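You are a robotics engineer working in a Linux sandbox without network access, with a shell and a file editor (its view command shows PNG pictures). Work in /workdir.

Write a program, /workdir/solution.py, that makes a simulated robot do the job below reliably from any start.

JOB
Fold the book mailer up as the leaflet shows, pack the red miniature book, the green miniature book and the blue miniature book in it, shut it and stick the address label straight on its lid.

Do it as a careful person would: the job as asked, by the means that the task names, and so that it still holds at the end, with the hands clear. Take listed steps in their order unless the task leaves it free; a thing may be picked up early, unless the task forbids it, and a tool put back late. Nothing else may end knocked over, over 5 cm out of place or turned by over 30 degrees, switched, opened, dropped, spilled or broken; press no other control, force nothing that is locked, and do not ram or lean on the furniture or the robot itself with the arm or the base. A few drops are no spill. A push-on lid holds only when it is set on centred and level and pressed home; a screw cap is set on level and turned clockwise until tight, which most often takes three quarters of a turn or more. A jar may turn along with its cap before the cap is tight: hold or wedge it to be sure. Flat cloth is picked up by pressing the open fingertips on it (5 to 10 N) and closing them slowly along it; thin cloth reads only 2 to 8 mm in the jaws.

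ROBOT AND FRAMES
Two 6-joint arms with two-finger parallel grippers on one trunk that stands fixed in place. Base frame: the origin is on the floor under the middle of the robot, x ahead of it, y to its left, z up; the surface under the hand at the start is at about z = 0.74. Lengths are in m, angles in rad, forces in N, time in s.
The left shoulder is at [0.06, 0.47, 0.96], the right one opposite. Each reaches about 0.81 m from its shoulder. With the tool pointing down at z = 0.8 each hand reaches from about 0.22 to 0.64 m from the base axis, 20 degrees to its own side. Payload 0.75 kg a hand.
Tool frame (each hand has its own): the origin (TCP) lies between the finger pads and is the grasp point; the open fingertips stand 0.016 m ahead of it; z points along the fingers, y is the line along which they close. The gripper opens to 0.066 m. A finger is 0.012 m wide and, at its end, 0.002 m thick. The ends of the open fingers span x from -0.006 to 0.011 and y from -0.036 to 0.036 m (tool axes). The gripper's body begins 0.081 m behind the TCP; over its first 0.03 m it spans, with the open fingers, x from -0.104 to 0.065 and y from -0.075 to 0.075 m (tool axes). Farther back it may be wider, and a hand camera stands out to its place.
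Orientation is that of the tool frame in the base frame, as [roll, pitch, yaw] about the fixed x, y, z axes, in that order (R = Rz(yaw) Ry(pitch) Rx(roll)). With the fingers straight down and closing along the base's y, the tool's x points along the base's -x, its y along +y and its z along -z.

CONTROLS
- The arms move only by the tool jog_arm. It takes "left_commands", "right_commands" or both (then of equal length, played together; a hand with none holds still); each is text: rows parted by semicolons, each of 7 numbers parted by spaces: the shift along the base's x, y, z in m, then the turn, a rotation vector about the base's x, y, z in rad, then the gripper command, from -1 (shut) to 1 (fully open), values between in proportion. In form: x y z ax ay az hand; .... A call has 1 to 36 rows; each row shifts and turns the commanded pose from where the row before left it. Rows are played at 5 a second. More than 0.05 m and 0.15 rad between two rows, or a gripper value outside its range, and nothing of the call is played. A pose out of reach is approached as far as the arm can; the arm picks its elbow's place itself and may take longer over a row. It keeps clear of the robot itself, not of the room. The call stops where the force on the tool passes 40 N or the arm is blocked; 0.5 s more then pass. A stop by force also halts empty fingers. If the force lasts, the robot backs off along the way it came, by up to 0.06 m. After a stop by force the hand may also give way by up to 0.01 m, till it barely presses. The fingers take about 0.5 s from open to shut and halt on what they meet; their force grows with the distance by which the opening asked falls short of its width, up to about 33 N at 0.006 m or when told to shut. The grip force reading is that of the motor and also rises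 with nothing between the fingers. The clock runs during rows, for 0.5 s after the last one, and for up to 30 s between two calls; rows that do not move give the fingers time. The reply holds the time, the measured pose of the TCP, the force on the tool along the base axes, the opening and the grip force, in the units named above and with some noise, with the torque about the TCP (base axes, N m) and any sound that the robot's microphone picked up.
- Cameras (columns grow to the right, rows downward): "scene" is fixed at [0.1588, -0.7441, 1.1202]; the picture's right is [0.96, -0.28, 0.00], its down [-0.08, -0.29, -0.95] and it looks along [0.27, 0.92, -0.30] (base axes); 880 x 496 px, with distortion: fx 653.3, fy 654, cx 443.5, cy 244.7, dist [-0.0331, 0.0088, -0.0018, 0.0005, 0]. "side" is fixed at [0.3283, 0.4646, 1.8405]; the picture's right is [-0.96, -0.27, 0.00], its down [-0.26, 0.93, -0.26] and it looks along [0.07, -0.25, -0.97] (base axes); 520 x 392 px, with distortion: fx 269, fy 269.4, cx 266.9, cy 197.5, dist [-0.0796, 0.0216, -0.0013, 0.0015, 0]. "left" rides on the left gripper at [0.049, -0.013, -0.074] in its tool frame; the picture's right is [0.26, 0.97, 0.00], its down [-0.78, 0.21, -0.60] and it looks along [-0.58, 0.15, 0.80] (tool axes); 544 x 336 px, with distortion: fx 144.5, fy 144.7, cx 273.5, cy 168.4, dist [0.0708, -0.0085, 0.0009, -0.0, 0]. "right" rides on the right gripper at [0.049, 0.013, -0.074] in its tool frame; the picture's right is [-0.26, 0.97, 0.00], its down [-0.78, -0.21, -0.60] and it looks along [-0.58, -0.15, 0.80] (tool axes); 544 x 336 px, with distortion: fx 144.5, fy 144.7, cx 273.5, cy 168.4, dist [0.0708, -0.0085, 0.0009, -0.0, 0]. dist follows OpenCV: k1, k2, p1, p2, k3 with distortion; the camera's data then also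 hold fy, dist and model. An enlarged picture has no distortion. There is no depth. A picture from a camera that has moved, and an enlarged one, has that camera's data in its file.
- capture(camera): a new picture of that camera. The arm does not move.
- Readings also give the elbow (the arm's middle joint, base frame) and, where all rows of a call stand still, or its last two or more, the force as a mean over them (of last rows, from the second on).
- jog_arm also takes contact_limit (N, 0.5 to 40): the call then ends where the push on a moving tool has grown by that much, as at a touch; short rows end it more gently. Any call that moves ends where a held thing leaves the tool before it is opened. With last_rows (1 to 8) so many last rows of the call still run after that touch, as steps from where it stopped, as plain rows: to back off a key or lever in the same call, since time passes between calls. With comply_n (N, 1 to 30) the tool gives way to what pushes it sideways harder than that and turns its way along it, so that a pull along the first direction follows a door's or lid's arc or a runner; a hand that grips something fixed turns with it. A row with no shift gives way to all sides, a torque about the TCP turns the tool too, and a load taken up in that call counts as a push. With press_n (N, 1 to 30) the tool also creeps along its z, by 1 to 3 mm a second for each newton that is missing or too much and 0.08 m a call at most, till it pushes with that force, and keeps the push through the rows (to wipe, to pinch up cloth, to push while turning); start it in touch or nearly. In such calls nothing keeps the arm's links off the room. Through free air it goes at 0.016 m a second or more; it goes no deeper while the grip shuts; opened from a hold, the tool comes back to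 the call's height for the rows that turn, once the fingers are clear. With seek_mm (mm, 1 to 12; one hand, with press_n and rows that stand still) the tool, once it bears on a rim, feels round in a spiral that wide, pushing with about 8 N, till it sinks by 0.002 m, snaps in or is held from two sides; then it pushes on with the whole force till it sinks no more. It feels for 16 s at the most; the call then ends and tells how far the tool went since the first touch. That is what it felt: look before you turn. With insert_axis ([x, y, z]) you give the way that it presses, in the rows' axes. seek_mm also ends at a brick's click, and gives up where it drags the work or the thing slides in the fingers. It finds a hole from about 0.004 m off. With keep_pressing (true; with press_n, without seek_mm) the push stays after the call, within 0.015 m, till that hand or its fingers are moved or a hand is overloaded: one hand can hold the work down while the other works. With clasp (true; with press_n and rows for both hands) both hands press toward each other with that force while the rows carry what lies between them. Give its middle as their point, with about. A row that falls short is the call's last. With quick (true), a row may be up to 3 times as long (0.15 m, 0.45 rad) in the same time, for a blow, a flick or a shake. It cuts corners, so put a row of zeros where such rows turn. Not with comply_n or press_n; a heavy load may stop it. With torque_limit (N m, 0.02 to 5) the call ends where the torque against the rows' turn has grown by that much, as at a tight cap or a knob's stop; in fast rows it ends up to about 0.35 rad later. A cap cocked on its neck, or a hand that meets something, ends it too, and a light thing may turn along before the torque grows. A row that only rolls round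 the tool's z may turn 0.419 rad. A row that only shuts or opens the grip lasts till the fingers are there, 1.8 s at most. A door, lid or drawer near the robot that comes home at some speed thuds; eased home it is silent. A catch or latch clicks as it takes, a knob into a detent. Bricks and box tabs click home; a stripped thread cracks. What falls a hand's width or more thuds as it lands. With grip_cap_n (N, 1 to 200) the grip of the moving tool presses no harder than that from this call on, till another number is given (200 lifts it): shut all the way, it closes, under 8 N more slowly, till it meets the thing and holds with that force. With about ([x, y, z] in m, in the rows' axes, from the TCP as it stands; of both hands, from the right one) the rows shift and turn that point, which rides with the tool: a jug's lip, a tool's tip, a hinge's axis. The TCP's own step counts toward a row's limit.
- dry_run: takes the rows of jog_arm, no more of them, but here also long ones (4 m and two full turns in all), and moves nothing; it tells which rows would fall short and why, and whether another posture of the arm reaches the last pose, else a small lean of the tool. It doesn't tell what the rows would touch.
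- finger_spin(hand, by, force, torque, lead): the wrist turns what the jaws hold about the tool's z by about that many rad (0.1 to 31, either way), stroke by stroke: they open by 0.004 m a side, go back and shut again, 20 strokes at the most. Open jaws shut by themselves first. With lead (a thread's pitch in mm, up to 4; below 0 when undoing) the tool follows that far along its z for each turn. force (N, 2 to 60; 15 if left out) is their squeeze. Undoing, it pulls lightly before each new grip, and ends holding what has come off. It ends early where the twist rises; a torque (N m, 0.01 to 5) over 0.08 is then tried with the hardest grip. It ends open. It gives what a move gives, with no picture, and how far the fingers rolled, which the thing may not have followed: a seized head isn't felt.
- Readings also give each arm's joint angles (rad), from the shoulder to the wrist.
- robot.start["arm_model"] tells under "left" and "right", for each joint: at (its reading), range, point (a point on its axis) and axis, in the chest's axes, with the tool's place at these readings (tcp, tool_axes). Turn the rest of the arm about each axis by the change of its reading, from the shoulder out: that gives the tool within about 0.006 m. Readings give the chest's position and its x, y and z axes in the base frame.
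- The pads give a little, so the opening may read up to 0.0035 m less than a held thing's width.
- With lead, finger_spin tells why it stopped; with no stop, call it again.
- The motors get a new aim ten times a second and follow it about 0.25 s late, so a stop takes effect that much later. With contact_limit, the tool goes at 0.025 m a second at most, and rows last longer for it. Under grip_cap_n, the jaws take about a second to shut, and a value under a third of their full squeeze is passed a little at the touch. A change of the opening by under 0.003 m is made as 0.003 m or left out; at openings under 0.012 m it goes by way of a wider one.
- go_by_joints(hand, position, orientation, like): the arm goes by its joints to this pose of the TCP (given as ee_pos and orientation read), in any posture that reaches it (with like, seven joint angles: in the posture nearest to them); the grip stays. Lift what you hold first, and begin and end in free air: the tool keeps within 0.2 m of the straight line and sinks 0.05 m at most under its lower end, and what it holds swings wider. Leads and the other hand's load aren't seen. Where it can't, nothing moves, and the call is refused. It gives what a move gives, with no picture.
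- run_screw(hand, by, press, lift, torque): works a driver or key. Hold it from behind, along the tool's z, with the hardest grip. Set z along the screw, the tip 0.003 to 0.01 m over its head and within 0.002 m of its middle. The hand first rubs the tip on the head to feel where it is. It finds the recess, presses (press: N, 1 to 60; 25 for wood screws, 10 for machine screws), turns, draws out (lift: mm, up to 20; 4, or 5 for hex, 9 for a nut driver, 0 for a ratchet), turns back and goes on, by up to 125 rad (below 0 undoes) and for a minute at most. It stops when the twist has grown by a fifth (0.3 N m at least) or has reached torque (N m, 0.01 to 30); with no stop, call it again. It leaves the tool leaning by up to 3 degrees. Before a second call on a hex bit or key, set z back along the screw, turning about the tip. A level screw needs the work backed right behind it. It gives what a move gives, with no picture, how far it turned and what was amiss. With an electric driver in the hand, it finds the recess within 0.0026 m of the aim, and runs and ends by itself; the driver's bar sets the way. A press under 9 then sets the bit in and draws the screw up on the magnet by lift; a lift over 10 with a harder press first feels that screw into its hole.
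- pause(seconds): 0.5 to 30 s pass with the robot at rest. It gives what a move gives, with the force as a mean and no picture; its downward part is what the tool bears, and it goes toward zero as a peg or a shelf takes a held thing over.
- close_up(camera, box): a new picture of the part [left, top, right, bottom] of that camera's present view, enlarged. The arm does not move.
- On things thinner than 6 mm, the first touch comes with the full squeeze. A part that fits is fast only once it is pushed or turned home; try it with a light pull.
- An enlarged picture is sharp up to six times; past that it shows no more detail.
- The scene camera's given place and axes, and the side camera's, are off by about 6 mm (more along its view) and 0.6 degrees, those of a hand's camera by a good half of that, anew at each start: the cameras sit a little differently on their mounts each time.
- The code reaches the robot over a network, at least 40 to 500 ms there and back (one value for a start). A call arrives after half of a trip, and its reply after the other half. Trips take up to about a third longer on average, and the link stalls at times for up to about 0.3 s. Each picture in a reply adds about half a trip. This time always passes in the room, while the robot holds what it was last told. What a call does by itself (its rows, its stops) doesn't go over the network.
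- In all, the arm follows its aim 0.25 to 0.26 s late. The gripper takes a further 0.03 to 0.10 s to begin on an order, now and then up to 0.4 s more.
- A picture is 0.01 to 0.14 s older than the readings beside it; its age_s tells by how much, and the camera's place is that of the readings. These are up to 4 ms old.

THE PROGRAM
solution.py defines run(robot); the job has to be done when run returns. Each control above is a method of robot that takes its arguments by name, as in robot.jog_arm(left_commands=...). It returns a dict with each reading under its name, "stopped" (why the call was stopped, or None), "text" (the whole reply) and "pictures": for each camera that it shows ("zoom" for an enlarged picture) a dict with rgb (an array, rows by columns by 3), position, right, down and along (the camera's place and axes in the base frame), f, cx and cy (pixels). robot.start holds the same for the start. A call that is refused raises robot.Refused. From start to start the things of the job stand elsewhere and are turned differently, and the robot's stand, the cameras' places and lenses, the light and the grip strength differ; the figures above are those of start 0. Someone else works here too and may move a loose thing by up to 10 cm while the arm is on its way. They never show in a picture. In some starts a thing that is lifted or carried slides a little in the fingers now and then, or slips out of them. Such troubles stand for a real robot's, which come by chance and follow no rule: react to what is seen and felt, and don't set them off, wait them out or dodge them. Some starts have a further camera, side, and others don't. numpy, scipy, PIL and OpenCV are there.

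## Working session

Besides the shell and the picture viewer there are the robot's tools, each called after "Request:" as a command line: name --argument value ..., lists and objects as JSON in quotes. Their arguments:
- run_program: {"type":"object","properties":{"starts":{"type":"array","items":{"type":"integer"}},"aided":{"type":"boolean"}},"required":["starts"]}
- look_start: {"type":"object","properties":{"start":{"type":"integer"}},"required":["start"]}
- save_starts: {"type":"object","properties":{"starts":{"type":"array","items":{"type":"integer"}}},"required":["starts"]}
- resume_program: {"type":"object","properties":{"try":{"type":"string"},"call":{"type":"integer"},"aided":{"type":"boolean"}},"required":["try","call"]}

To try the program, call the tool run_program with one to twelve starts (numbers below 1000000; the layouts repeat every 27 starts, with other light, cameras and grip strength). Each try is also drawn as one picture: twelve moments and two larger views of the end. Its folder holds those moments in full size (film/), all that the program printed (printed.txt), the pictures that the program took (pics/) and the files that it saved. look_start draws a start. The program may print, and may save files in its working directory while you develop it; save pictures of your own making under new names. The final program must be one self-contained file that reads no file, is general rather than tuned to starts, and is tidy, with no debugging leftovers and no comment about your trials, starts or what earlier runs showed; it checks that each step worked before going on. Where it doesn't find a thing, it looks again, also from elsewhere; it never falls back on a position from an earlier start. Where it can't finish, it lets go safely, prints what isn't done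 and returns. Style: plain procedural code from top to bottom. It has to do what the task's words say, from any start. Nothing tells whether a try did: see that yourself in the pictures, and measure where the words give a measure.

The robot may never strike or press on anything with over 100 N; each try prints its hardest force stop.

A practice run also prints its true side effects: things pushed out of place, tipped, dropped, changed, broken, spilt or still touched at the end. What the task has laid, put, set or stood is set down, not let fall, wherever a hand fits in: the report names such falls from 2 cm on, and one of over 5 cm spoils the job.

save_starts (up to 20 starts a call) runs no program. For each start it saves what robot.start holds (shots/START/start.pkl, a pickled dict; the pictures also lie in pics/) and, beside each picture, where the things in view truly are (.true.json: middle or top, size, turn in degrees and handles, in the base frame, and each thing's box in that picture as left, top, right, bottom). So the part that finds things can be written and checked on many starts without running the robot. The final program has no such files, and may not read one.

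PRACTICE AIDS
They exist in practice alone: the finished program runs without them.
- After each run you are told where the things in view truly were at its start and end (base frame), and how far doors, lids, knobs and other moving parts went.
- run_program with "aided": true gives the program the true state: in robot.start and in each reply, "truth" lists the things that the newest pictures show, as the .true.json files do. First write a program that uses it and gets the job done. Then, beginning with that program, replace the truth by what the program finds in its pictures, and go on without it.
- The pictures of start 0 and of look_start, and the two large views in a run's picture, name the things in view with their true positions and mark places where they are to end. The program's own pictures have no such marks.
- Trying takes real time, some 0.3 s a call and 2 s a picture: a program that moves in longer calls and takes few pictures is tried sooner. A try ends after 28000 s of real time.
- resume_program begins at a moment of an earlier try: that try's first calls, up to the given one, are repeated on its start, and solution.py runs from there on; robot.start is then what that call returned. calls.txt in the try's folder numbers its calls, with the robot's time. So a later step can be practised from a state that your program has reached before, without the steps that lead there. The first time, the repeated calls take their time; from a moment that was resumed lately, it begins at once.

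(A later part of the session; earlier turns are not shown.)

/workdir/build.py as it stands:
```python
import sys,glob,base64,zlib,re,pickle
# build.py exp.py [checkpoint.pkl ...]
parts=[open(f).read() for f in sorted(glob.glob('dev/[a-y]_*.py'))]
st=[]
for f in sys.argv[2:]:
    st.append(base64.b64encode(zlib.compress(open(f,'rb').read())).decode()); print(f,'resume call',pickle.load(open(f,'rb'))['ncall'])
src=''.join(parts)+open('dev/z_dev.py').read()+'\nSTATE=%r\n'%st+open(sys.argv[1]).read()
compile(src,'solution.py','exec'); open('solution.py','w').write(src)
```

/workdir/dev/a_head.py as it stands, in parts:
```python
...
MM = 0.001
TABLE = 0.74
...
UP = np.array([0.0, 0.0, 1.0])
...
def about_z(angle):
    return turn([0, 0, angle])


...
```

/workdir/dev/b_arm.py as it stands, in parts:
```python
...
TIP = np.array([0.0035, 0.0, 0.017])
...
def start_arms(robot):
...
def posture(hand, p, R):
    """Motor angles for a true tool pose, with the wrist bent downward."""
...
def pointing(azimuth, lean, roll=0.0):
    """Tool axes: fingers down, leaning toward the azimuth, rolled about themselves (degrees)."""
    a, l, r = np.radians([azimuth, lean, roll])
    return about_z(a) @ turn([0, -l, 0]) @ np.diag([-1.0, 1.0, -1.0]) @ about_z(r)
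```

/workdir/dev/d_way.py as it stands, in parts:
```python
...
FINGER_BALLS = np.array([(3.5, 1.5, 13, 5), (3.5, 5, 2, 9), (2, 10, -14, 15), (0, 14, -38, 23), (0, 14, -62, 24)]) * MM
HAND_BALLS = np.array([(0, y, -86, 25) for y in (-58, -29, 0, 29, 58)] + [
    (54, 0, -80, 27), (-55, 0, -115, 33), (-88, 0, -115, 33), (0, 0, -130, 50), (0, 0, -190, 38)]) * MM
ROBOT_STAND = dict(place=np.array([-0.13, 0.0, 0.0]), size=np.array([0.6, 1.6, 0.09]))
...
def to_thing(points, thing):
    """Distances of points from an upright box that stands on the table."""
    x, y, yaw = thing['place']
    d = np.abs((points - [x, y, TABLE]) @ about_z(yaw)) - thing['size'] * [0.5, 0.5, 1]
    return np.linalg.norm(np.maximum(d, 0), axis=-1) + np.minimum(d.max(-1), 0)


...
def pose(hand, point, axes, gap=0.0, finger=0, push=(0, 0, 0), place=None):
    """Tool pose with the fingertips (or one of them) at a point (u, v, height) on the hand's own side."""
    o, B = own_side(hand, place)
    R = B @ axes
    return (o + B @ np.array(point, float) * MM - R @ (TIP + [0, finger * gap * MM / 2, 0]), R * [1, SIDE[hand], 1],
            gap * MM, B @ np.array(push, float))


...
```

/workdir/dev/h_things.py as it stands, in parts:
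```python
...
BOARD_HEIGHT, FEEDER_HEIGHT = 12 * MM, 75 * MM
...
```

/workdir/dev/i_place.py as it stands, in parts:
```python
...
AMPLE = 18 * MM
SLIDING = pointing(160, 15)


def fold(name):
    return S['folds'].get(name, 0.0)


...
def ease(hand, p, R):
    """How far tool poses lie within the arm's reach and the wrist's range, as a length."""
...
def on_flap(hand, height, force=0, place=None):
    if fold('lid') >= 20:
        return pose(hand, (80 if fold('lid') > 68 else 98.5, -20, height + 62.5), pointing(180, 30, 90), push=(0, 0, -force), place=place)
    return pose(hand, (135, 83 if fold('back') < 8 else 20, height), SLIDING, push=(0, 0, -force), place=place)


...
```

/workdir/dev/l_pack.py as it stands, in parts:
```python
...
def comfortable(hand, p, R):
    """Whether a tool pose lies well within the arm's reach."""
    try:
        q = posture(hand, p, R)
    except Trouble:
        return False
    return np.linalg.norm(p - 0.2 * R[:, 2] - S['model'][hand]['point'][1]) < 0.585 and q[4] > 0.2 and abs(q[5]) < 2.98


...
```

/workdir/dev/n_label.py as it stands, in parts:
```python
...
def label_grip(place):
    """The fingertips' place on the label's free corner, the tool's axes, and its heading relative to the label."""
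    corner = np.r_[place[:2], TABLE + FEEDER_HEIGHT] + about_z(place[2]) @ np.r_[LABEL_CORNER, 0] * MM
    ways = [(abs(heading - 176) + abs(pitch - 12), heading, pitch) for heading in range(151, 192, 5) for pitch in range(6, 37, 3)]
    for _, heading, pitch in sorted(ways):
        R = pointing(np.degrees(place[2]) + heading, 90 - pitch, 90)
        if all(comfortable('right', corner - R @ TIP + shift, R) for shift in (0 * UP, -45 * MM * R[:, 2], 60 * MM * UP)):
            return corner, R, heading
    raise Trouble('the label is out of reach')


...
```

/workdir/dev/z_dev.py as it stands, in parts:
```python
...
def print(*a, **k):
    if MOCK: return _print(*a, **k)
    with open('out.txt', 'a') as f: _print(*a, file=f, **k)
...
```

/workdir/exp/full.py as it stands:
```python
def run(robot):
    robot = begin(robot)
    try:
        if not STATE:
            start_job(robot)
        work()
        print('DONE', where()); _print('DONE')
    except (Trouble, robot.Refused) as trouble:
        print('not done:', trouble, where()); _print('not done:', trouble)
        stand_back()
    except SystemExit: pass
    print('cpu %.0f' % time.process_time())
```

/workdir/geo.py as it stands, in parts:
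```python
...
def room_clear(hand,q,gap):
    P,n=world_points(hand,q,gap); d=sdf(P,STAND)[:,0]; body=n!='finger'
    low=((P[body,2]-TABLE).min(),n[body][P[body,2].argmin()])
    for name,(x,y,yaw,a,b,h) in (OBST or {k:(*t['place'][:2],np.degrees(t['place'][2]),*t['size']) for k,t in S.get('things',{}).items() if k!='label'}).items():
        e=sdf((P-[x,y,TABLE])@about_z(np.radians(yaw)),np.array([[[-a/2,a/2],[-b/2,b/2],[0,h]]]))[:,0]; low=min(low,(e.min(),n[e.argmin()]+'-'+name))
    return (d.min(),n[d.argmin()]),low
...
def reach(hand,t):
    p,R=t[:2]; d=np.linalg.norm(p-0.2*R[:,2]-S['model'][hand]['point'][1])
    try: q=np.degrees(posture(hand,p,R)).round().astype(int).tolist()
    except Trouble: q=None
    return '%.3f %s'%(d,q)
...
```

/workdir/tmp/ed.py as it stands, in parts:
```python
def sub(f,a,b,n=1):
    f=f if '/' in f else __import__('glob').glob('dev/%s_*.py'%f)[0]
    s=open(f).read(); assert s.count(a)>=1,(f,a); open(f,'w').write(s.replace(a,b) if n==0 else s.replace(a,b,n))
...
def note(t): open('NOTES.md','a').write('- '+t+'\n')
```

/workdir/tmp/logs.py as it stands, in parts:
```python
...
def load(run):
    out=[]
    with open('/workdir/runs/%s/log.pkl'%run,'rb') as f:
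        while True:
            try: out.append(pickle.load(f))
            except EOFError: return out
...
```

```bash
cd /workdir && cat dev/g_find.py dev/h_things.py mock.py tmp/ed.py
```

```text
# ---------------------------------------------------------------- finding the mailer, however it is folded

NAMES = list(PANELS)
FOLD_RANGE = {'base': (0, 60), 'back': (0, 120), 'front': (0, 120), 'lid': (-20, 96), 'tuck': (-20, 100), 'wing': (-28, 125), 'outer': (0, 95)}
FOLD_SPREAD = 1.2
VIEW_SPREAD = np.r_[[0.5 * MM] * 3, np.radians([0.14] * 3)]


def make_view(pic, doubt=1):
    """A picture made ready for fitting the mailer to it."""
    mark_card(pic)
    height, width = pic['card'].shape
    p, R = camera_pose(pic)
    xy = np.stack(np.meshgrid(np.arange(3, width, 7), np.arange(3, height, 7)), -1).reshape(-1, 2)
    depth = arm_depth(pic)
    grain = 2 * MM * pic['f'] / max(np.linalg.norm(box_frame()[0] - p), 0.2)
    slopes = [cv2.Sobel(image, cv2.CV_32F, *order) / 8 for image in (pic['light'] / 0.05, pic['card'] / 0.3) for order in ((1, 0), (0, 1))]
    tensor = [cv2.GaussianBlur(slopes[a] * slopes[b] + slopes[a + 2] * slopes[b + 2], (0, 0), max(grain, 1.2)) for a, b in ((0, 0), (0, 1), (1, 1))]
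    return dict(pic=pic, p=p, R=R, doubt=doubt, depth=depth, grain=max(grain, 1.5), tensor=tensor, rays=rays(pic, xy),
                card=pic['card'][xy[:, 1], xy[:, 0]], arms=depth[xy[:, 1], xy[:, 0]])


def placed_frames(place, folds):
    """The panels' rotations and shifts in the base frame."""
    o, B = box_frame(place)
    R, t = map(np.array, zip(*panel_frames(folds).values()))
    return B @ R, t @ B.T + o


def cast(frames, origin, directions):
    """For each ray, the distance to the first panel that it meets (9 for none), and that panel."""
    R, t = frames
    start, d = np.einsum('kji,kj->ki', R, origin - t), directions @ R
    reach = -start[:, None, 2] / (d[..., 2] + 1e-12)
    cells = np.clip((start[:, None, :2] + reach[..., None] * d[..., :2]) / MM + 300.5, 0, 600).astype(int)
    reach = np.where((CHART[cells[..., 1], cells[..., 0]] == np.arange(len(R))[:, None]) & (reach > 0), reach, 9)
    return reach.min(0), reach.argmin(0)


def seen_edges(view, frames):
    """The panels' edges that the camera would see: points, panels, pixels, normals, and which lie against the room."""
    pic, p, R = view['pic'], view['p'], view['R']
    axes = frames[0][EDGE_PANEL]
    points, out = (axes @ EDGE[..., None])[..., 0] + frames[1][EDGE_PANEL], (axes @ EDGE_OUT[..., None])[..., 0]
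    distance = np.linalg.norm(points - p, axis=1)
    ray, face = (points - p) / distance[:, None], axes[..., 2]
    aside = unit(cross(cross(out, face), ray))
    aside *= np.sign((aside * out).sum(1))[:, None]
    x = pixels(pic, ray @ R)
    keep = np.flatnonzero((np.abs((ray * face).sum(1)) > 0.12) & (ray @ R[:, 2] > 0.4) & (distance > 0.03)
                          & (sample(view['depth'], x) > distance))
    points, ray, aside, face, distance = points[keep], ray[keep], aside[keep], face[keep], distance[keep]
    inside = cast(frames, p, unit(points - MM * aside - p))[0]
    outside, beyond = cast(frames, p, unit(points + 3.5 * MM * aside - p))
    outline = outside == 9
    apart = (outside > distance + 8 * MM) & (EDGE_BEYOND[keep] < 0) & (beyond != EDGE_PANEL[keep])
    seen = (inside > distance - 7 * MM) & (outline | apart)
    points = points + outline[:, None] * HALF * face * np.sign((face * aside).sum(1))[:, None]
    c = (points[seen] - p) @ R
    x = pixels(pic, c)
    across = unit(pixels(pic, c + cross(aside, ray)[seen] @ R * MM) - x + 1e-9)[:, ::-1] * [-1, 1]
    across *= np.sign(((pixels(pic, c + aside[seen] @ R * MM) - x) * across).sum(1))[:, None]
    return points[seen], EDGE_PANEL[keep][seen], x, across, outline[seen]


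def likeness(views, place, folds, edges=True):
    """How well the mailer so placed and folded covers card and no table, with its edges on those of the pictures."""
    frames, score = placed_frames(place, folds), 0.0
    for view in views:
        covered = cast(frames, view['p'], view['rays'] @ view['R'].T)[0] < view['arms']
        card = view['card'][covered]
        score += np.minimum(card, 0.6 * card).sum() * 49 / (2 * view['grain']) ** 2
        if edges:
            _, _, x, across, _ = seen_edges(view, frames)
            a, b, c = [sample(image, x, np.nan) for image in view['tensor']]
            strength = a * across[:, 0] ** 2 + 2 * b * across[:, 0] * across[:, 1] + c * across[:, 1] ** 2
            score += np.nansum(2 * strength / (strength + a + c - strength + 0.5) - 0.8)
    return score


def shift_search(views, place, folds, steps):
    """Shift and turn the mailer while that makes it match the pictures better; place and score."""
    best = likeness(views, place, folds, False)
    for step in steps:
        moves = [sign * step * MM * np.array(way) for way in ((1, 0, 0), (0, 1, 0), (0, 0, 8)) for sign in (1, -1)]
        for _ in range(8):
            scores = [likeness(views, place + m, folds, False) for m in moves]
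            if max(scores) <= best + 1:
                break
            best, place = max(scores), place + moves[np.argmax(scores)]
    return place, best


def fold_search(views, place, folds, name):
    """The folds with one crease set to the angle that matches the pictures best."""
    angles = np.arange(*FOLD_RANGE.get(name.split()[-1], (-48, 125 if name in S['swept'] else 10)), 4.0)
    tries = [{**folds, name: angle} for angle in np.r_[folds.get(name, 0.0), angles]]
    if name.endswith('outer'):
        top, inner = name.replace('outer', 'top'), name.replace('outer', 'inner')
        tries += [{**folds, name: a, top: b, inner: c} for a, b, c in [(0, 0, 0), (90, 90, 90)] + [
            (a, b, c) for a in range(25, 90, 8) for b, c in ((10, 0), (30, 0), (45, 10), (40, 25), (50, 45))]]
    return max(tries, key=lambda trial: likeness(views, place, trial) + 3 * (trial is tries[0]))


def edge_fit(views, place, folds, loose, spans, within=20 * MM):
    """Draw the mailer's edges onto those of the pictures: place, folds, and how much of its outline was found there."""
    spread = np.r_[within, within, 8 * within, [np.radians(15 if name in loose else 0.01 if name == 'base' else FOLD_SPREAD) for name in NAMES],
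                   np.concatenate([VIEW_SPREAD * view['doubt'] for view in views])]
    start = np.r_[place, np.radians([folds.get(name, 0.0) for name in NAMES]), np.zeros(6 * len(views))]
    x, count = start.copy(), 3 + len(NAMES)
    for span in spans:
        frames = placed_frames(x[:3], dict(zip(NAMES, np.degrees(x[3:count]))))
        hinges = (frames[0] @ np.array([panel['axis'] for panel in PANELS.values()])[..., None])[..., 0]
        pivots = (frames[0] @ np.array([panel['pivot'] for panel in PANELS.values()])[..., None])[..., 0] + frames[1]
        parts = []
        for k, view in enumerate(views):
            own = slice(count + 6 * k, count + 6 * k + 6)
            pic, p, R = view['pic'], view['p'] + x[own][:3], turn(x[own][3:]) @ view['R']
            points, panels, xy, across, outline = seen_edges({**view, 'p': p, 'R': R}, frames)
            reach = int(np.ceil(span * view['grain'] / 2))
            light = edge_profile(pic['light'], xy, across, reach + 0.5)
            card = edge_profile(pic['card'], xy, across, reach + 3)
            step = np.nan_to_num(np.abs(light[:, 2:] - light[:, :-2]) * 100 * (np.minimum(card[:, 12:], card[:, :-12]) > -0.3))
            near = np.exp(-0.5 * np.linspace(-1, 1, step.shape[1]) ** 2)
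            miss, strength = strongest(np.where(outline[:, None], outline_drop(pic, xy, across, reach), step) * near, reach)
            told = outline & (np.abs(card[:, [2 * reach, 2 * reach + 12]]).min(1) > 0.3)
            slope = np.stack([((pixels(pic, (points + e - p) @ R) - xy) * across).sum(1) / 1e-5 for e in np.eye(3) * 1e-5], 1)
            J = np.zeros((len(points), len(x)))
            J[:, :2], J[:, 2] = slope[:, :2], cross(points - [*x[:2], 0], slope)[:, 2]
            J[:, 3:count] = (cross(points[:, None] - pivots, slope[:, None]) * hinges).sum(2) * CARRIES[:, panels].T
            J[:, own] = -np.c_[slope, cross(points - p, slope)]
            scale = np.maximum(np.linalg.norm(slope, axis=1) * MM, 0.7)
            parts.append((J / scale[:, None], miss / scale, (strength > 2) * np.where(outline, 0.5, 0.15), told))
        J, miss, weight, told = map(np.concatenate, zip(*parts))
        step = np.zeros(len(x))
        for part in (1, 0.7, 0.5, 0.4, 0.3):
            w = weight / (1 + ((miss - J @ step) / max(span * part, 1.5)) ** 2) ** 2
            step = np.linalg.solve((J.T * w) @ J + np.diag(spread ** -2), (J.T * w) @ miss - (x - start) / spread ** 2)
        x += step
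    found = int((told & (w > 0.12)).sum())
    return x[:3], dict(zip(NAMES, np.degrees(x[3:count]))), found, found / max(told.sum(), 1)


def fit_mailer(views, place, folds, loose):
    """Place and folds that match the pictures, starting from a guess; also how many outline points agree, and their share."""
    place = shift_search(views, place, folds, (12, 6, 3))[0]
    if loose:
        place = edge_fit(views, place, folds, (), (10, 6, 4))[0]
    for _ in range(2):
        before = folds
        for name in loose:
            folds = fold_search(views, place, folds, name)
        if all(abs(folds[name] - before.get(name, 0)) < 10 for name in loose):
            break
        place = edge_fit(views, shift_search(views, place, folds, (6, 3))[0], folds, (), (8, 5))[0]
    return edge_fit(views, place, folds, loose, (10, 7, 5, 4, 3))


def search_mailer(views, place, folds, loose):
    """The best fit from guesses all round a place."""
    steps = np.arange(-0.125, 0.13, 0.025)
    guesses = place + np.stack(np.meshgrid(steps, steps, np.radians([-22, 0, 22])), -1).reshape(-1, 3)
    best = np.argsort([-likeness(views, guess, folds, False) for guess in guesses])[:3]
    return max((fit_mailer(views, guess, folds, loose) for guess in guesses[best]), key=lambda fit: likeness(views, *fit[:2]))


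def agrees(fit, share):
    return fit[2] >= 15 and fit[3] >= share


# ---------------------------------------------------------------- finding the books and the label

BOOK = np.array([54.0, 78.0, 16.0])
LABEL = np.array([60.0, 80.0])
BOARD_HEIGHT, FEEDER_HEIGHT = 12 * MM, 75 * MM
COLOURS = ('red', 'green', 'blue')
ANY_TURN = np.radians(np.arange(-180, 0, 5))
CORNERS = np.array([(1, 1), (-1, 1), (-1, -1), (1, -1)]) / 2


def of_colour(pic, colour):
    """For each pixel: 1 where it has a book's colour or the label's white, -1 where not, 0 where that cannot be told."""
    bright, warm, yellow = colours(pic)
    if colour == 'white':
        grey = cv2.GaussianBlur(pic['rgb'].min(2).astype('f4'), (0, 0), 0.7)
        table = np.percentile(grey[(np.abs(warm) < 0.025) & (np.abs(yellow) < 0.03) & (bright > 40)], 70)
        match = np.minimum((grey / table - 1.4) / 0.3, (0.03 - yellow) / 0.04)
    else:
        match = {'red': warm - 0.45, 'green': np.minimum(-0.17 - warm, yellow + 0.15), 'blue': -0.25 - yellow}[colour] / 0.12
    match = cv2.morphologyEx(np.clip(match, -1, 1).astype('f4'), cv2.MORPH_CLOSE, np.ones((5, 5)))
    if colour == 'white':
        return match * (arm_depth(pic) > 1)
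    patches = cv2.morphologyEx(((match > 0.1) & (bright > 16)).astype('u1'), cv2.MORPH_CLOSE, np.ones((13, 13)))
    for outline in cv2.findContours(patches, cv2.RETR_EXTERNAL, cv2.CHAIN_APPROX_SIMPLE)[0]:
        cv2.fillConvexPoly(patches, cv2.convexHull(outline), 1)
    match = np.where(cv2.erode(patches, np.ones((3, 3))), np.maximum(match, 0.7), match)
    return np.where((arm_depth(pic) > 1) & (bright > 24), match, np.maximum(match, 0))


def refine_rectangle(views, size, place, surface):
    """Fit a rectangle on a surface closely to views (picture, likeness): its place, and the share of its edge that was seen."""
    corners = CORNERS * size * MM
    edge = np.concatenate([a + np.linspace(0.08, 0.92, 16)[:, None] * (b - a) for a, b in zip(corners, np.roll(corners, -1, 0))])
    out = np.repeat([(0, 1), (-1, 0), (0, -1), (1, 0)], 16, 0)
    distance = np.linalg.norm(surface(place[:2]) - camera_pose(views[0][0])[0])
    steps = np.array([MM, MM, 0.025])

    def contrast(x, width, images):
        halo, (x, y, yaw) = 4 * MM * np.tanh(x[3] / 4), place + x[:3] * steps
        points = surface(np.stack([edge + (halo - width) * out, edge + (halo + width) * out]) @ about_z(yaw)[:2, :2].T + [x, y])
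        return sum(np.subtract(*sample_at(pic, image, points)) for pic, image in images) / 2

    x = np.zeros(4)
    for width in (4 * MM, 2 * MM):
        blurred = [(pic, cv2.GaussianBlur(image, (0, 0), 0.7 * width * pic['f'] / distance)) for pic, image in views]
        x = minimize(lambda x: -contrast(x, width, blurred).mean(), x, method='Nelder-Mead',
                     options=dict(initial_simplex=x + np.eye(5, 4) * width / MM, xatol=0.05, fatol=1e-4)).x
    return place + x[:3] * steps, np.mean(contrast(x, 5 * MM, views) > 0.4)


def find_rectangle(pics, colour, size, surface, middle, reach, yaws=ANY_TURN):
    """Place (x, y, turn) of a rectangle of a colour on a surface within reach of a point, or None."""
    views = [(pic, of_colour(pic, colour)) for pic in pics]
    place, score = find_shape(views, [CORNERS * size * MM], surface, np.subtract(middle, reach), np.add(middle, reach), 3 * MM, yaws)
    place, share = refine_rectangle(views, size, place, surface)
    return place if score > 0.6 and share > 0.4 else None
# python3 mock.py START [-v] [-q]: runs solution.py kinematically on a layout; reports reach, clearances for each play()
import sys,traceback,json,glob,time
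G={'__name__':'sol'}; exec(compile(open('solution.py').read(),'solution.py','exec'),G); exec(open('geo.py').read(),G); globals().update(G)
N=int(sys.argv[1]); V='-v' in sys.argv; C='-c' in sys.argv
def layout(n):
    T={}
    for f in glob.glob('shots/%d/pics/*.true.json'%n):
        for t in json.load(open(f))['things']:
            if 'centre' in t: T[(t['name'],tuple(t['centre']))]=t
    T=list(T.values()); pl=lambda t:np.r_[t['centre'][:2],np.radians(t['yaw'])]
    K=[t for t in T if t['name']=='miniature book']
    return pl([t for t in T if t['name']=='book mailer'][0]),pl([t for t in T if t['name']=='address label'][0]),[pl(t) for t in K]
BOX,LAB,BOOKS=layout(N); FR=[]; HELD={}
def line():
    f=[x for x in traceback.extract_stack() if x.filename=='solution.py' and x.name not in('go','<lambda>','move','settle','follow','together')]
    return '%s:%d'%(f[-1].name,f[-1].lineno)
def fplay(tracks,**o):
    n=max(len(r) for r in tracks.values()); w={}
    def low(k,v): w[k]=min(w.get(k,(9,'')),v)
    for k in range(n):
        for h,rows in tracks.items():
            q,gap,push=rows[min(k,len(rows)-1)]
            low('jump '+h,(-np.abs(q-S['aim'][h]).max(),'')); low('wrist '+h,(abs(q[4]),''))
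            S['aim'][h]=q; S['q'][h]=q.copy(); S['grip'][h]=gap; S['push'][h]=push; S['command'][h]=S['read'][h]=chain(h,q)[:2]
            S['reply'][h+'_finger_gap']=max(gap,.052 if S['cap'][h]==22 else .004)
            if C and (k%3==0 or k==n-1):
                a,b=room_clear(h,q,gap); low('stand '+h,a); low('table '+h,b)
        if C and (k%3==0 or k==n-1): low('hands',hands_clear(S['q'],S['grip']))
    lim={'jump':-0.3,'wrist':0.17,'stand':0.015,'table':0.004,'hands':0.012}
    bad=['%s %d %s'%(k,v[0]*(57.3 if k[0] in 'jw' else 1000),v[1]) for k,v in w.items() if v[0]<lim[k.split()[0]]]
    S['clicks']+=1; S['reply']['clock']+=n*0.2+0.8; NCALL[0]+=1
    if bad or V: print('     ',len(FR),line(),n,'; '.join(bad),*([h[0]+str(np.degrees(S['q'][h]).round().astype(int).tolist()) for h in tracks] if V else []))
    FR.append((line(),dict(S['q']),dict(S['grip']),dict(S.get('folds',{})),S['box'].copy()))
def fjump(h,q): S['aim'][h]=q; S['q'][h]=q.copy(); S['command'][h]=S['read'][h]=chain(h,q)[:2]
def fsurvey():
    S['box']=BOX
    for hand in HANDS: fjump(hand,posture(hand,*survey_pose(hand,0.33,-0.22,0.96,40,5,0)[:2]))
def frect(pics,colour,size,z,middle,reach,*yaws):
    if colour=='white': return np.r_[(box_frame()[0]+box_frame()[1][:,0]*.008)[:2],S['box'][2]] if yaws else LAB
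    if S['cap']['left']==FULL_GRIP and colour not in S['things'] and 'board' in S['things'] and yaws:
        return np.r_[(box_frame()[0]+box_frame()[1][:,0]*SLOTS[colour]*MM*(1 if HELD.setdefault(colour,[]).append(1) or len(HELD[colour])>1 else .47))[:2],S['box'][2]]
    return BOOKS[COLOURS.index(colour)]
class Rb:
    start=pickle.load(open('shots/%d/start.pkl'%N,'rb')); Refused=ZeroDivisionError
G.update(play=fplay,jump=fjump,settle=lambda *a,**k:None,look=lambda *a,**k:None,survey=fsurvey,find_rectangle=frect,set_gauge=lambda:None,checkpoint=lambda *a:None,MOCK=True)
if '-r' in sys.argv:
    _rf=G['raise_flap']
    def rf(h): _rf(h); G['expect']({h+' outer':70,h+' top':45,h+' inner':45} if h=='right' else {h+' outer':90,h+' top':90,h+' inner':90})
    G['raise_flap']=rf
if '-q' in sys.argv: G['print']=lambda *a,**k:None
try: G['run'](Rb())
except Exception: traceback.print_exc(limit=-4)
print('time',S['reply']['clock'])
pick=[int(a) for a in sys.argv[2:] if a.lstrip('-').isdigit()]
if pick:
    ims=[]
    for i in pick:
        S['box']=FR[i][4]; ims.append(draw(*FR[i][1:4]))
    cv2.imwrite('tmp/a.png',np.vstack(ims))
def sub(f,a,b,n=1):
    f=f if '/' in f else __import__('glob').glob('dev/%s_*.py'%f)[0]
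    s=open(f).read(); assert s.count(a)>=1,(f,a); open(f,'w').write(s.replace(a,b) if n==0 else s.replace(a,b,n))
def between(f,a,b,new):
    f=f if '/' in f else __import__('glob').glob('dev/%s_*.py'%f)[0]
    s=open(f).read(); i=s.index(a); j=s.index(b,i) if b else len(s); open(f,'w').write(s[:i]+new+s[j:])
def note(t): open('NOTES.md','a').write('- '+t+'\n')
```

```bash
cd /workdir && python3 - <<'E'
exec(open('tmp/ed.py').read())
sub('i',"""    return pose(hand, (135, 83 if fold('back') < 8 else 20, height), SLIDING, push=(0, 0, -force), place=place)
""","""    for v, lean in [(83, 15), (20, 15), (20, 28), (-30, 28)][int(fold('back') >= 8):]:
        if ease(hand, *pose(hand, (135, v, 20), pointing(160, lean))[:2]) > 5 * MM:
            break
    return pose(hand, (135, v, height), pointing(160, lean), push=(0, 0, -force), place=place)
""")
sub('i',"SLIDING = pointing(160, 15)\n","")
sub('l','''    """Whether a tool pose lies well within the arm's reach."""
    try:
        q = posture(hand, p, R)
    except Trouble:
        return False
    return np''','''    """Whether a tool pose lies well within the arm's reach, and clear of the robot's stand."""
    try:
        q = posture(hand, p, R)
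    except Trouble:
        return False
    if (to_thing(p + HAND_BALLS[:, :3] @ R.T, ROBOT_STAND) - HAND_BALLS[:, 3]).min() < 8 * MM:
        return False
    return np''')
E
grep -n SLIDING dev/*.py; python3 build.py exp/full.py
(python3 mock.py 21 -c > tmp/m21.txt 2>&1 &  python3 mock.py 25 -c > tmp/m25.txt 2>&1; wait); grep -E '^      [0-9]|tight|trying|DONE|done|label grip|Error' tmp/m21.txt tmp/m25.txt | cut -c1-170
```

```text
tmp/m21.txt:   label grip 176 -0.21
tmp/m21.txt:      269 take_label:2181 6 table right 2 finger-feeder
tmp/m21.txt:      270 take_label:2184 9 table right 2 finger-feeder
tmp/m21.txt:DONE 390,90,-90 B90 F90 LW90 L90 RW90 T90
tmp/m21.txt:DONE
tmp/m25.txt:   label grip 181 -0.5
tmp/m25.txt:      265 take_label:2180 15 stand right 0 plate
tmp/m25.txt:      266 take_label:2181 6 stand right 2 plate; table right 1 finger-feeder
tmp/m25.txt:      267 take_label:2184 9 table right 0 finger-feeder
tmp/m25.txt:DONE 390,90,-90 B90 F90 LW90 L90 RW90 T90
tmp/m25.txt:DONE
```

```bash
cd /workdir && cat geo.py | head -70; cat lib.py
```

```text
# hand geometry + clearances (dev only); needs lib.py exec'd
import itertools
def hand_boxes(hand,gap):
    g=gap/MM/2; cy=13*SIDE[hand]
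    b={'rail':(-20,20,-77,77,-98,-73),'plate':(-33,33,-77,77,-98,-92),'cam':(44,65,cy-12,cy+12,-90,-68),'camarm':(20,60,cy-6,cy+6,-100,-85),
       'mount':(-112,-35,-25,25,-135,-96),'body':(-35,33,-40,40,-165,-98),'wrist':(-25,25,-32,32,-225,-165)}
    for s in (-1,1):
        for k,(z0,z1) in enumerate(((8,17),(0,8),(-10,0),(-20,-10),(-32,-20),(-45,-32),(-73,-45))):
            d=16-z0; y0,y1=g+0.087*(16-z1),g+min(26,1.5+0.466*d)
            b['f%d%d'%(s,k)]=(max(-27,-1.3-0.42*d),min(28,8.7+0.32*d),*sorted((s*y0,s*y1)),z0,z1)
    return list(b),np.array(list(b.values())).reshape(-1,3,2)*MM
def finger_points(gap):
    g=gap/MM/2; P=[]
    for s in (-1,1):
        for z in np.r_[17,np.arange(14,-73,-3.)]:
            d=17-z
            for x in np.linspace(max(-27,-1.3-0.42*d),min(28,8.7+0.32*d),3):
                P+=[(x,s*(g+0.087*d),z),(x,s*(g+min(26,1.5+0.466*d)),z)]
    return np.array(P)*MM
_G=np.array([c for c in itertools.product((0,.25,.5,.75,1),repeat=3) if sum(x in(0,1) for x in c)>=2])
def hand_points(hand,gap):
    names,B=hand_boxes(hand,gap); k=[i for i,n in enumerate(names) if n[0]!='f']
    P=(B[k,None,:,0]+_G[None]*(B[k,None,:,1]-B[k,None,:,0])).reshape(-1,3); F=finger_points(gap)
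    return np.r_[P,F],np.array([names[i] for i in k for _ in _G]+['finger']*len(F))
def sdf(P,B):
    d=np.maximum(B[None,:,:,0]-P[:,None],P[:,None]-B[None,:,:,1])
    return np.linalg.norm(np.maximum(d,0),axis=2)+np.minimum(d.max(2),0)
def world_points(hand,q,gap):
    p,R=true_pose(hand,q); P,n=hand_points(hand,gap); return p+P@R.T,n
def arm_line(hand,q):
    pts=chain(hand,q)[2]; return pts[2]+np.linspace(0,1,12)[:,None]*(pts[4]-pts[2])
def hands_clear(q,gap):
    best=(9,'')
    for a,b in (HANDS,HANDS[::-1]):
        P,n=world_points(a,q[a],gap[a]); p,R=true_pose(b,q[b]); names,B=hand_boxes(b,gap[b])
        d=sdf((P-p)@R,B); i,j=np.unravel_index(d.argmin(),d.shape); best=min(best,(d[i,j],'%s %s-%s'%(a[0],n[i],names[j])))
        d=sdf((arm_line(a,q[a])-p)@R,B)-0.03; best=min(best,(d.min(),a[0]+' forearm'))
    return best
OBST={}
STAND=np.array([[[-.5,.17],[-.7,.7],[0,.83]]])
def room_clear(hand,q,gap):
    P,n=world_points(hand,q,gap); d=sdf(P,STAND)[:,0]; body=n!='finger'
    low=((P[body,2]-TABLE).min(),n[body][P[body,2].argmin()])
    for name,(x,y,yaw,a,b,h) in (OBST or {k:(*t['place'][:2],np.degrees(t['place'][2]),*t['size']) for k,t in S.get('things',{}).items() if k!='label'}).items():
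        e=sdf((P-[x,y,TABLE])@about_z(np.radians(yaw)),np.array([[[-a/2,a/2],[-b/2,b/2],[0,h]]]))[:,0]; low=min(low,(e.min(),n[e.argmin()]+'-'+name))
    return (d.min(),n[d.argmin()]),low
def _grid(O):
    x,y=np.meshgrid(np.arange(O[:,0].min(),O[:,0].max(),.007),np.arange(O[:,1].min(),O[:,1].max(),.007)); P=np.c_[x.ravel(),y.ravel()]
    P=P[[cv2.pointPolygonTest((O/MM).astype('f4'),tuple(p/MM),False)>0 for p in P]]
    E=[a+(b-a)*f for a,b in zip(O,np.roll(O,-1,0)) for f in np.arange(0,1,.005/np.linalg.norm(b-a))]
    P=np.r_[P,E]; return np.c_[P,0*P[:,0]]
GRID={k:_grid(p['outline']) for k,p in PANELS.items()}
def panel_clear(hand,q,gap,folds,only=None):
    """per panel: (distance of fingers, distance of body)"""
    p,Q=true_pose(hand,q); names,Bx=hand_boxes(hand,gap); fin=np.array([n[0]=='f' for n in names]); o,B=box_frame(); out={}
    for name,(R,t) in panel_frames(folds).items():
        if only is not None and name not in only: continue
        d=sdf(((GRID[name]@R.T+t)@B.T+o-p)@Q,Bx).min(0)-HALF; out[name]=(d[fin].min(),d[~fin].min())
    return out
def raised(f): return [k for k,(R,t) in panel_frames(f).items() if R[2,2]<0.999 or abs(t[2])>1e-4]
def draw(q,gap,folds,views=((-60,25),(-90,0),(0,0),(-90,89)),size=300,scale=700,centre=(0,0,.07)):
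    o,B=box_frame(); faces=[]
    for name,(R,t) in panel_frames(folds).items():
        O=PANELS[name]['outline']; faces.append((np.c_[O,0*O[:,0]]@R.T+t,(110,170,215),0))
    for h in q:
        p,R=true_pose(h,q[h]); names,Bx=hand_boxes(h,gap[h]); col=(200,120,60) if h=='left' else (80,80,200)
        for b in Bx:
            for ax in range(3):
                for s in (0,1):
                    i,j=[k for k in range(3) if k!=ax]; C=np.zeros((4,3)); C[:,ax]=b[ax,s]; C[:,i]=b[i,[0,1,1,0]]; C[:,j]=b[j,[0,0,1,1]]
import glob
for _f in sorted(glob.glob('/workdir/dev/[a-y]_*.py')): exec(compile(open(_f).read(),_f,'exec'))
import pickle
np.set_printoptions(precision=1,suppress=True,linewidth=200)
exec(open('/workdir/geo.py').read())
```

```bash
cd /workdir && python3 - <<'E'
import json,glob
for n in range(27):
    T={}
    for f in glob.glob('shots/%d/pics/*.true.json'%n):
        for t in json.load(open(f))['things']:
            if 'centre' in t: T[t['name']]=t
    l=T['address label']; b=T['book mailer']
    print(n,[round(x*1000) for x in l['centre'][:2]],round(l['yaw']),'|',[round(x*1000) for x in b['centre'][:2]],round(b['yaw']))
E
```

```text
0 [397, -266] -104 | [327, 38] -117
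1 [336, -321] -54 | [299, 62] -113
2 [358, -295] -88 | [378, 107] -117
3 [350, -328] -105 | [316, 17] -103
4 [383, -333] -123 | [381, -25] -89
5 [324, -312] -63 | [307, 48] -121
6 [261, -261] -61 | [322, 104] -83
7 [381, -276] -99 | [335, 48] -74
8 [320, -327] -110 | [326, 57] -127
9 [397, -253] -104 | [350, 75] -122
10 [270, -302] -80 | [326, 66] -85
11 [378, -344] -87 | [377, 75] -116
12 [257, -362] -73 | [306, -29] -104
13 [304, -296] -56 | [323, 78] -74
14 [401, -266] -87 | [326, 143] -125
15 [358, -263] -94 | [338, 37] -91
16 [321, -351] -95 | [322, -29] -100
17 [364, -325] -111 | [374, 81] -115
18 [400, -301] -83 | [320, 60] -105
19 [338, -321] -102 | [349, 80] -112
20 [344, -285] -122 | [332, 130] -74
21 [379, -344] -55 | [383, 97] -60
22 [317, -316] -66 | [347, 42] -73
23 [266, -337] -81 | [298, 60] -105
24 [351, -313] -109 | [313, 40] -83
25 [312, -280] -116 | [283, 57] -111
26 [349, -331] -111 | [292, 34] -121
```

```bash
cd /workdir && cat > tmp/t.py <<'E'
exec(open('lib.py').read())
class Rb: start=pickle.load(open('shots/25/start.pkl','rb'))
start_arms(Rb())
for LAB in [(312,-280,-116),(320,-327,-110),(344,-285,-122)]:
  place=np.array([LAB[0]*MM,LAB[1]*MM,np.radians(LAB[2])])
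  for cu in (21,):
    corner = np.r_[place[:2], TABLE + FEEDER_HEIGHT] + about_z(place[2]) @ np.r_[cu,-35.5, 0] * MM
    print(LAB,corner*1000)
    for heading in range(151,215,10):
        row=[]
        for pitch in range(6,50,6):
            R = pointing(np.degrees(place[2]) + heading, 90 - pitch, 90)
            try:
                qs=[posture('right',corner - R @ TIP + shift,R) for shift in (0 * UP, -45 * MM * R[:, 2], 60 * MM * UP)]
                ok=all(q[4]>.2 and abs(q[5])<2.98 for q in qs)
                c=min(room_clear('right',q,.024)[0][0] for q in qs)
                row.append('%4d%s'%(c*1000,' ' if ok else 'x'))
            except Trouble: row.append('   - ')
        print(heading,''.join(row))
E
python3 tmp/t.py
```

```text
(312, -280, -116) [ 270.9 -283.3  815. ]
151    -    -    -    -    -    -   -7    - 
161    -    -    -    -    -    -   -1    5x
171  -34  -22  -24  -22   -7   -2    1   14 
181  -23  -10    0    0    0   13   16   24 
191    3   12   21   26   26   31   37   41 
201   26   31   34   38   43   49   54   59 
211   46   46   48   50   54   57   62   66 
(320, -327, -110) [ 279.5 -334.6  815. ]
151    -    -    -    -    -    -    0    8 
161  -34  -22  -24  -22   -7    0    2   15 
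171  -27  -12   -1   -2   -1   13   17   25 
181   -4    6   17   23   23   29   37   41 
191   25   30   37   41   46   52   57   61 
201   49   49   50   53   56   60   64   69 
211   65   65   65   67   69   71   74   77 
(344, -285, -122) [ 302.8 -284.   815. ]
151  -36  -32  -35  -22  -11   -2    2   15x
161    -    -    -    -    -    -    -   19x
171  -31  -13   -4   -5   -3   13   21   28 
181  -19   -6    9   16   16   23   37   42 
191    9   16   29   41   41   45   55   60 
201   43   47   55   61   64   69   73   78 
211   68   69   70   72   75   78   82   85 
```

```bash
cd /workdir && python3 - <<'E'
exec(open('tmp/ed.py').read())
sub('l',"HAND_BALLS[:, 3]).min() < 8 * MM","HAND_BALLS[:, 3]).min() < 16 * MM")
sub('n',"ways = [(abs(heading - 176) + abs(pitch - 12), heading, pitch) for heading in range(151, 192, 5)","ways = [(2 * abs(heading - 176) + abs(pitch - 12), heading, pitch) for heading in range(152, 197, 3)")
note('slide pose picks reachable; label grip checks stand clearance')
E
cat > tmp/t.py <<'E'
exec(open('lib.py').read())
import json
class Rb: start=pickle.load(open('shots/25/start.pkl','rb'))
start_arms(Rb())
for n in range(27):
    l=[t for f in glob.glob('shots/%d/pics/*.true.json'%n) for t in json.load(open(f))['things'] if t['name']=='address label' and 'centre' in t][0]
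    place=np.r_[l['centre'][:2],np.radians(l['yaw'])]
    c,R,h=label_grip(place)
    qs=[posture('right',c - R @ TIP + shift,R) for shift in (0 * UP, -45 * MM * R[:, 2], 60 * MM * UP)]
    print(n,h,round(np.degrees(np.arcsin(-R[2,2]))),round(min(room_clear('right',q,.024)[0][0] for q in qs)*1000),end=' | ')
E
python3 tmp/t.py; python3 build.py exp/full.py
```

```text
0 176 12 79 | 1 176 12 141 | 2 176 12 88 | 3 176 12 30 | 4 176 15 11 | 5 176 12 108 | 6 176 12 50 | 7 176 12 81 | 8 176 30 10 | 9 176 12 79 | 10 176 30 32 | 11 176 12 111 | 12 182 15 29 | 13 176 12 104 | 14 176 12 134 | 15 176 12 72 | 16 176 12 35 | 17 176 12 18 | 18 176 12 140 | 19 176 12 32 | 20 176 24 5 | 21 176 12 181 | 22 176 12 94 | 23 176 33 33 | 24 176 15 24 | 25 179 36 12 | 26 176 18 23 | 
```

```bash
cd /workdir && sed -i 's/HAND_BALLS\[:, 3\]).min() < 16 \* MM/HAND_BALLS[:, 3]).min() < 25 * MM/' dev/l_pack.py && python3 tmp/t.py; sed -i 's/2 \* abs(heading - 176)/1.5 * abs(heading - 176)/' dev/n_label.py; echo; python3 tmp/t.py; python3 build.py exp/full.py
```

```text
0 176 12 79 | 1 176 12 141 | 2 176 12 88 | 3 176 15 38 | 4 176 18 20 | 5 176 12 108 | 6 176 12 50 | 7 176 12 81 | 8 176 36 19 | 9 176 12 79 | 10 179 36 40 | 11 176 12 111 | 12 188 12 39 | 13 176 12 104 | 14 176 12 134 | 15 176 12 72 | 16 176 21 44 | 17 176 15 30 | 18 176 12 140 | 19 176 21 48 | 20 176 36 16 | 21 176 12 181 | 22 176 12 94 | 23 194 12 40 | 24 176 21 38 | 25 191 36 31 | 26 176 24 37 | 
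0 176 12 79 | 1 176 12 141 | 2 176 12 88 | 3 176 15 38 | 4 176 18 20 | 5 176 12 108 | 6 176 12 50 | 7 176 12 81 | 8 176 36 19 | 9 176 12 79 | 10 191 12 41 | 11 176 12 111 | 12 188 12 39 | 13 176 12 104 | 14 176 12 134 | 15 176 12 72 | 16 179 15 44 | 17 176 15 30 | 18 176 12 140 | 19 179 15 44 | 20 179 30 12 | 21 176 12 181 | 22 176 12 94 | 23 194 12 40 | 24 176 21 38 | 25 191 36 31 | 26 176 24 37 | 
```

```bash
cd /workdir && python3 - <<'E'
exec(open('tmp/ed.py').read())
sub('l',"HAND_BALLS[:, 3]).min() < 25 * MM","HAND_BALLS[:, 3]).min() < 11 * MM")
sub('d',"for y in (-58, -29, 0, 29, 58)] + [","for y in (-58, -29, 0, 29, 58)] + [(x, y, -94, 11) for x in (-25, 25) for y in (-69, 69)] + [")
E
python3 tmp/t.py; python3 build.py exp/full.py
```

```text
0 176 12 79 | 1 176 12 141 | 2 176 12 88 | 3 176 12 30 | 4 176 15 11 | 5 176 12 108 | 6 176 12 50 | 7 176 12 81 | 8 179 24 18 | 9 176 12 79 | 10 182 12 26 | 11 176 12 111 | 12 182 12 28 | 13 176 12 104 | 14 176 12 134 | 15 176 12 72 | 16 176 12 35 | 17 176 12 18 | 18 176 12 140 | 19 176 12 32 | 20 182 21 19 | 21 176 12 181 | 22 176 12 94 | 23 185 12 25 | 24 176 12 16 | 25 182 36 14 | 26 176 15 15 | 
```

```bash
cd /workdir && mkdir -p tmp/mock && cp solution.py tmp/mock/sol.py && sed -i "s#open('solution.py').read()#open(__import__('os').environ.get('SOL','solution.py')).read()#" mock.py && (nohup sh -c 'seq 0 26 | xargs -P 2 -I{} sh -c "SOL=tmp/mock/sol.py python3 mock.py {} -c > tmp/mock/{}.txt 2>&1"' > /dev/null 2>&1 &) ; echo started
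```

```text
started
```

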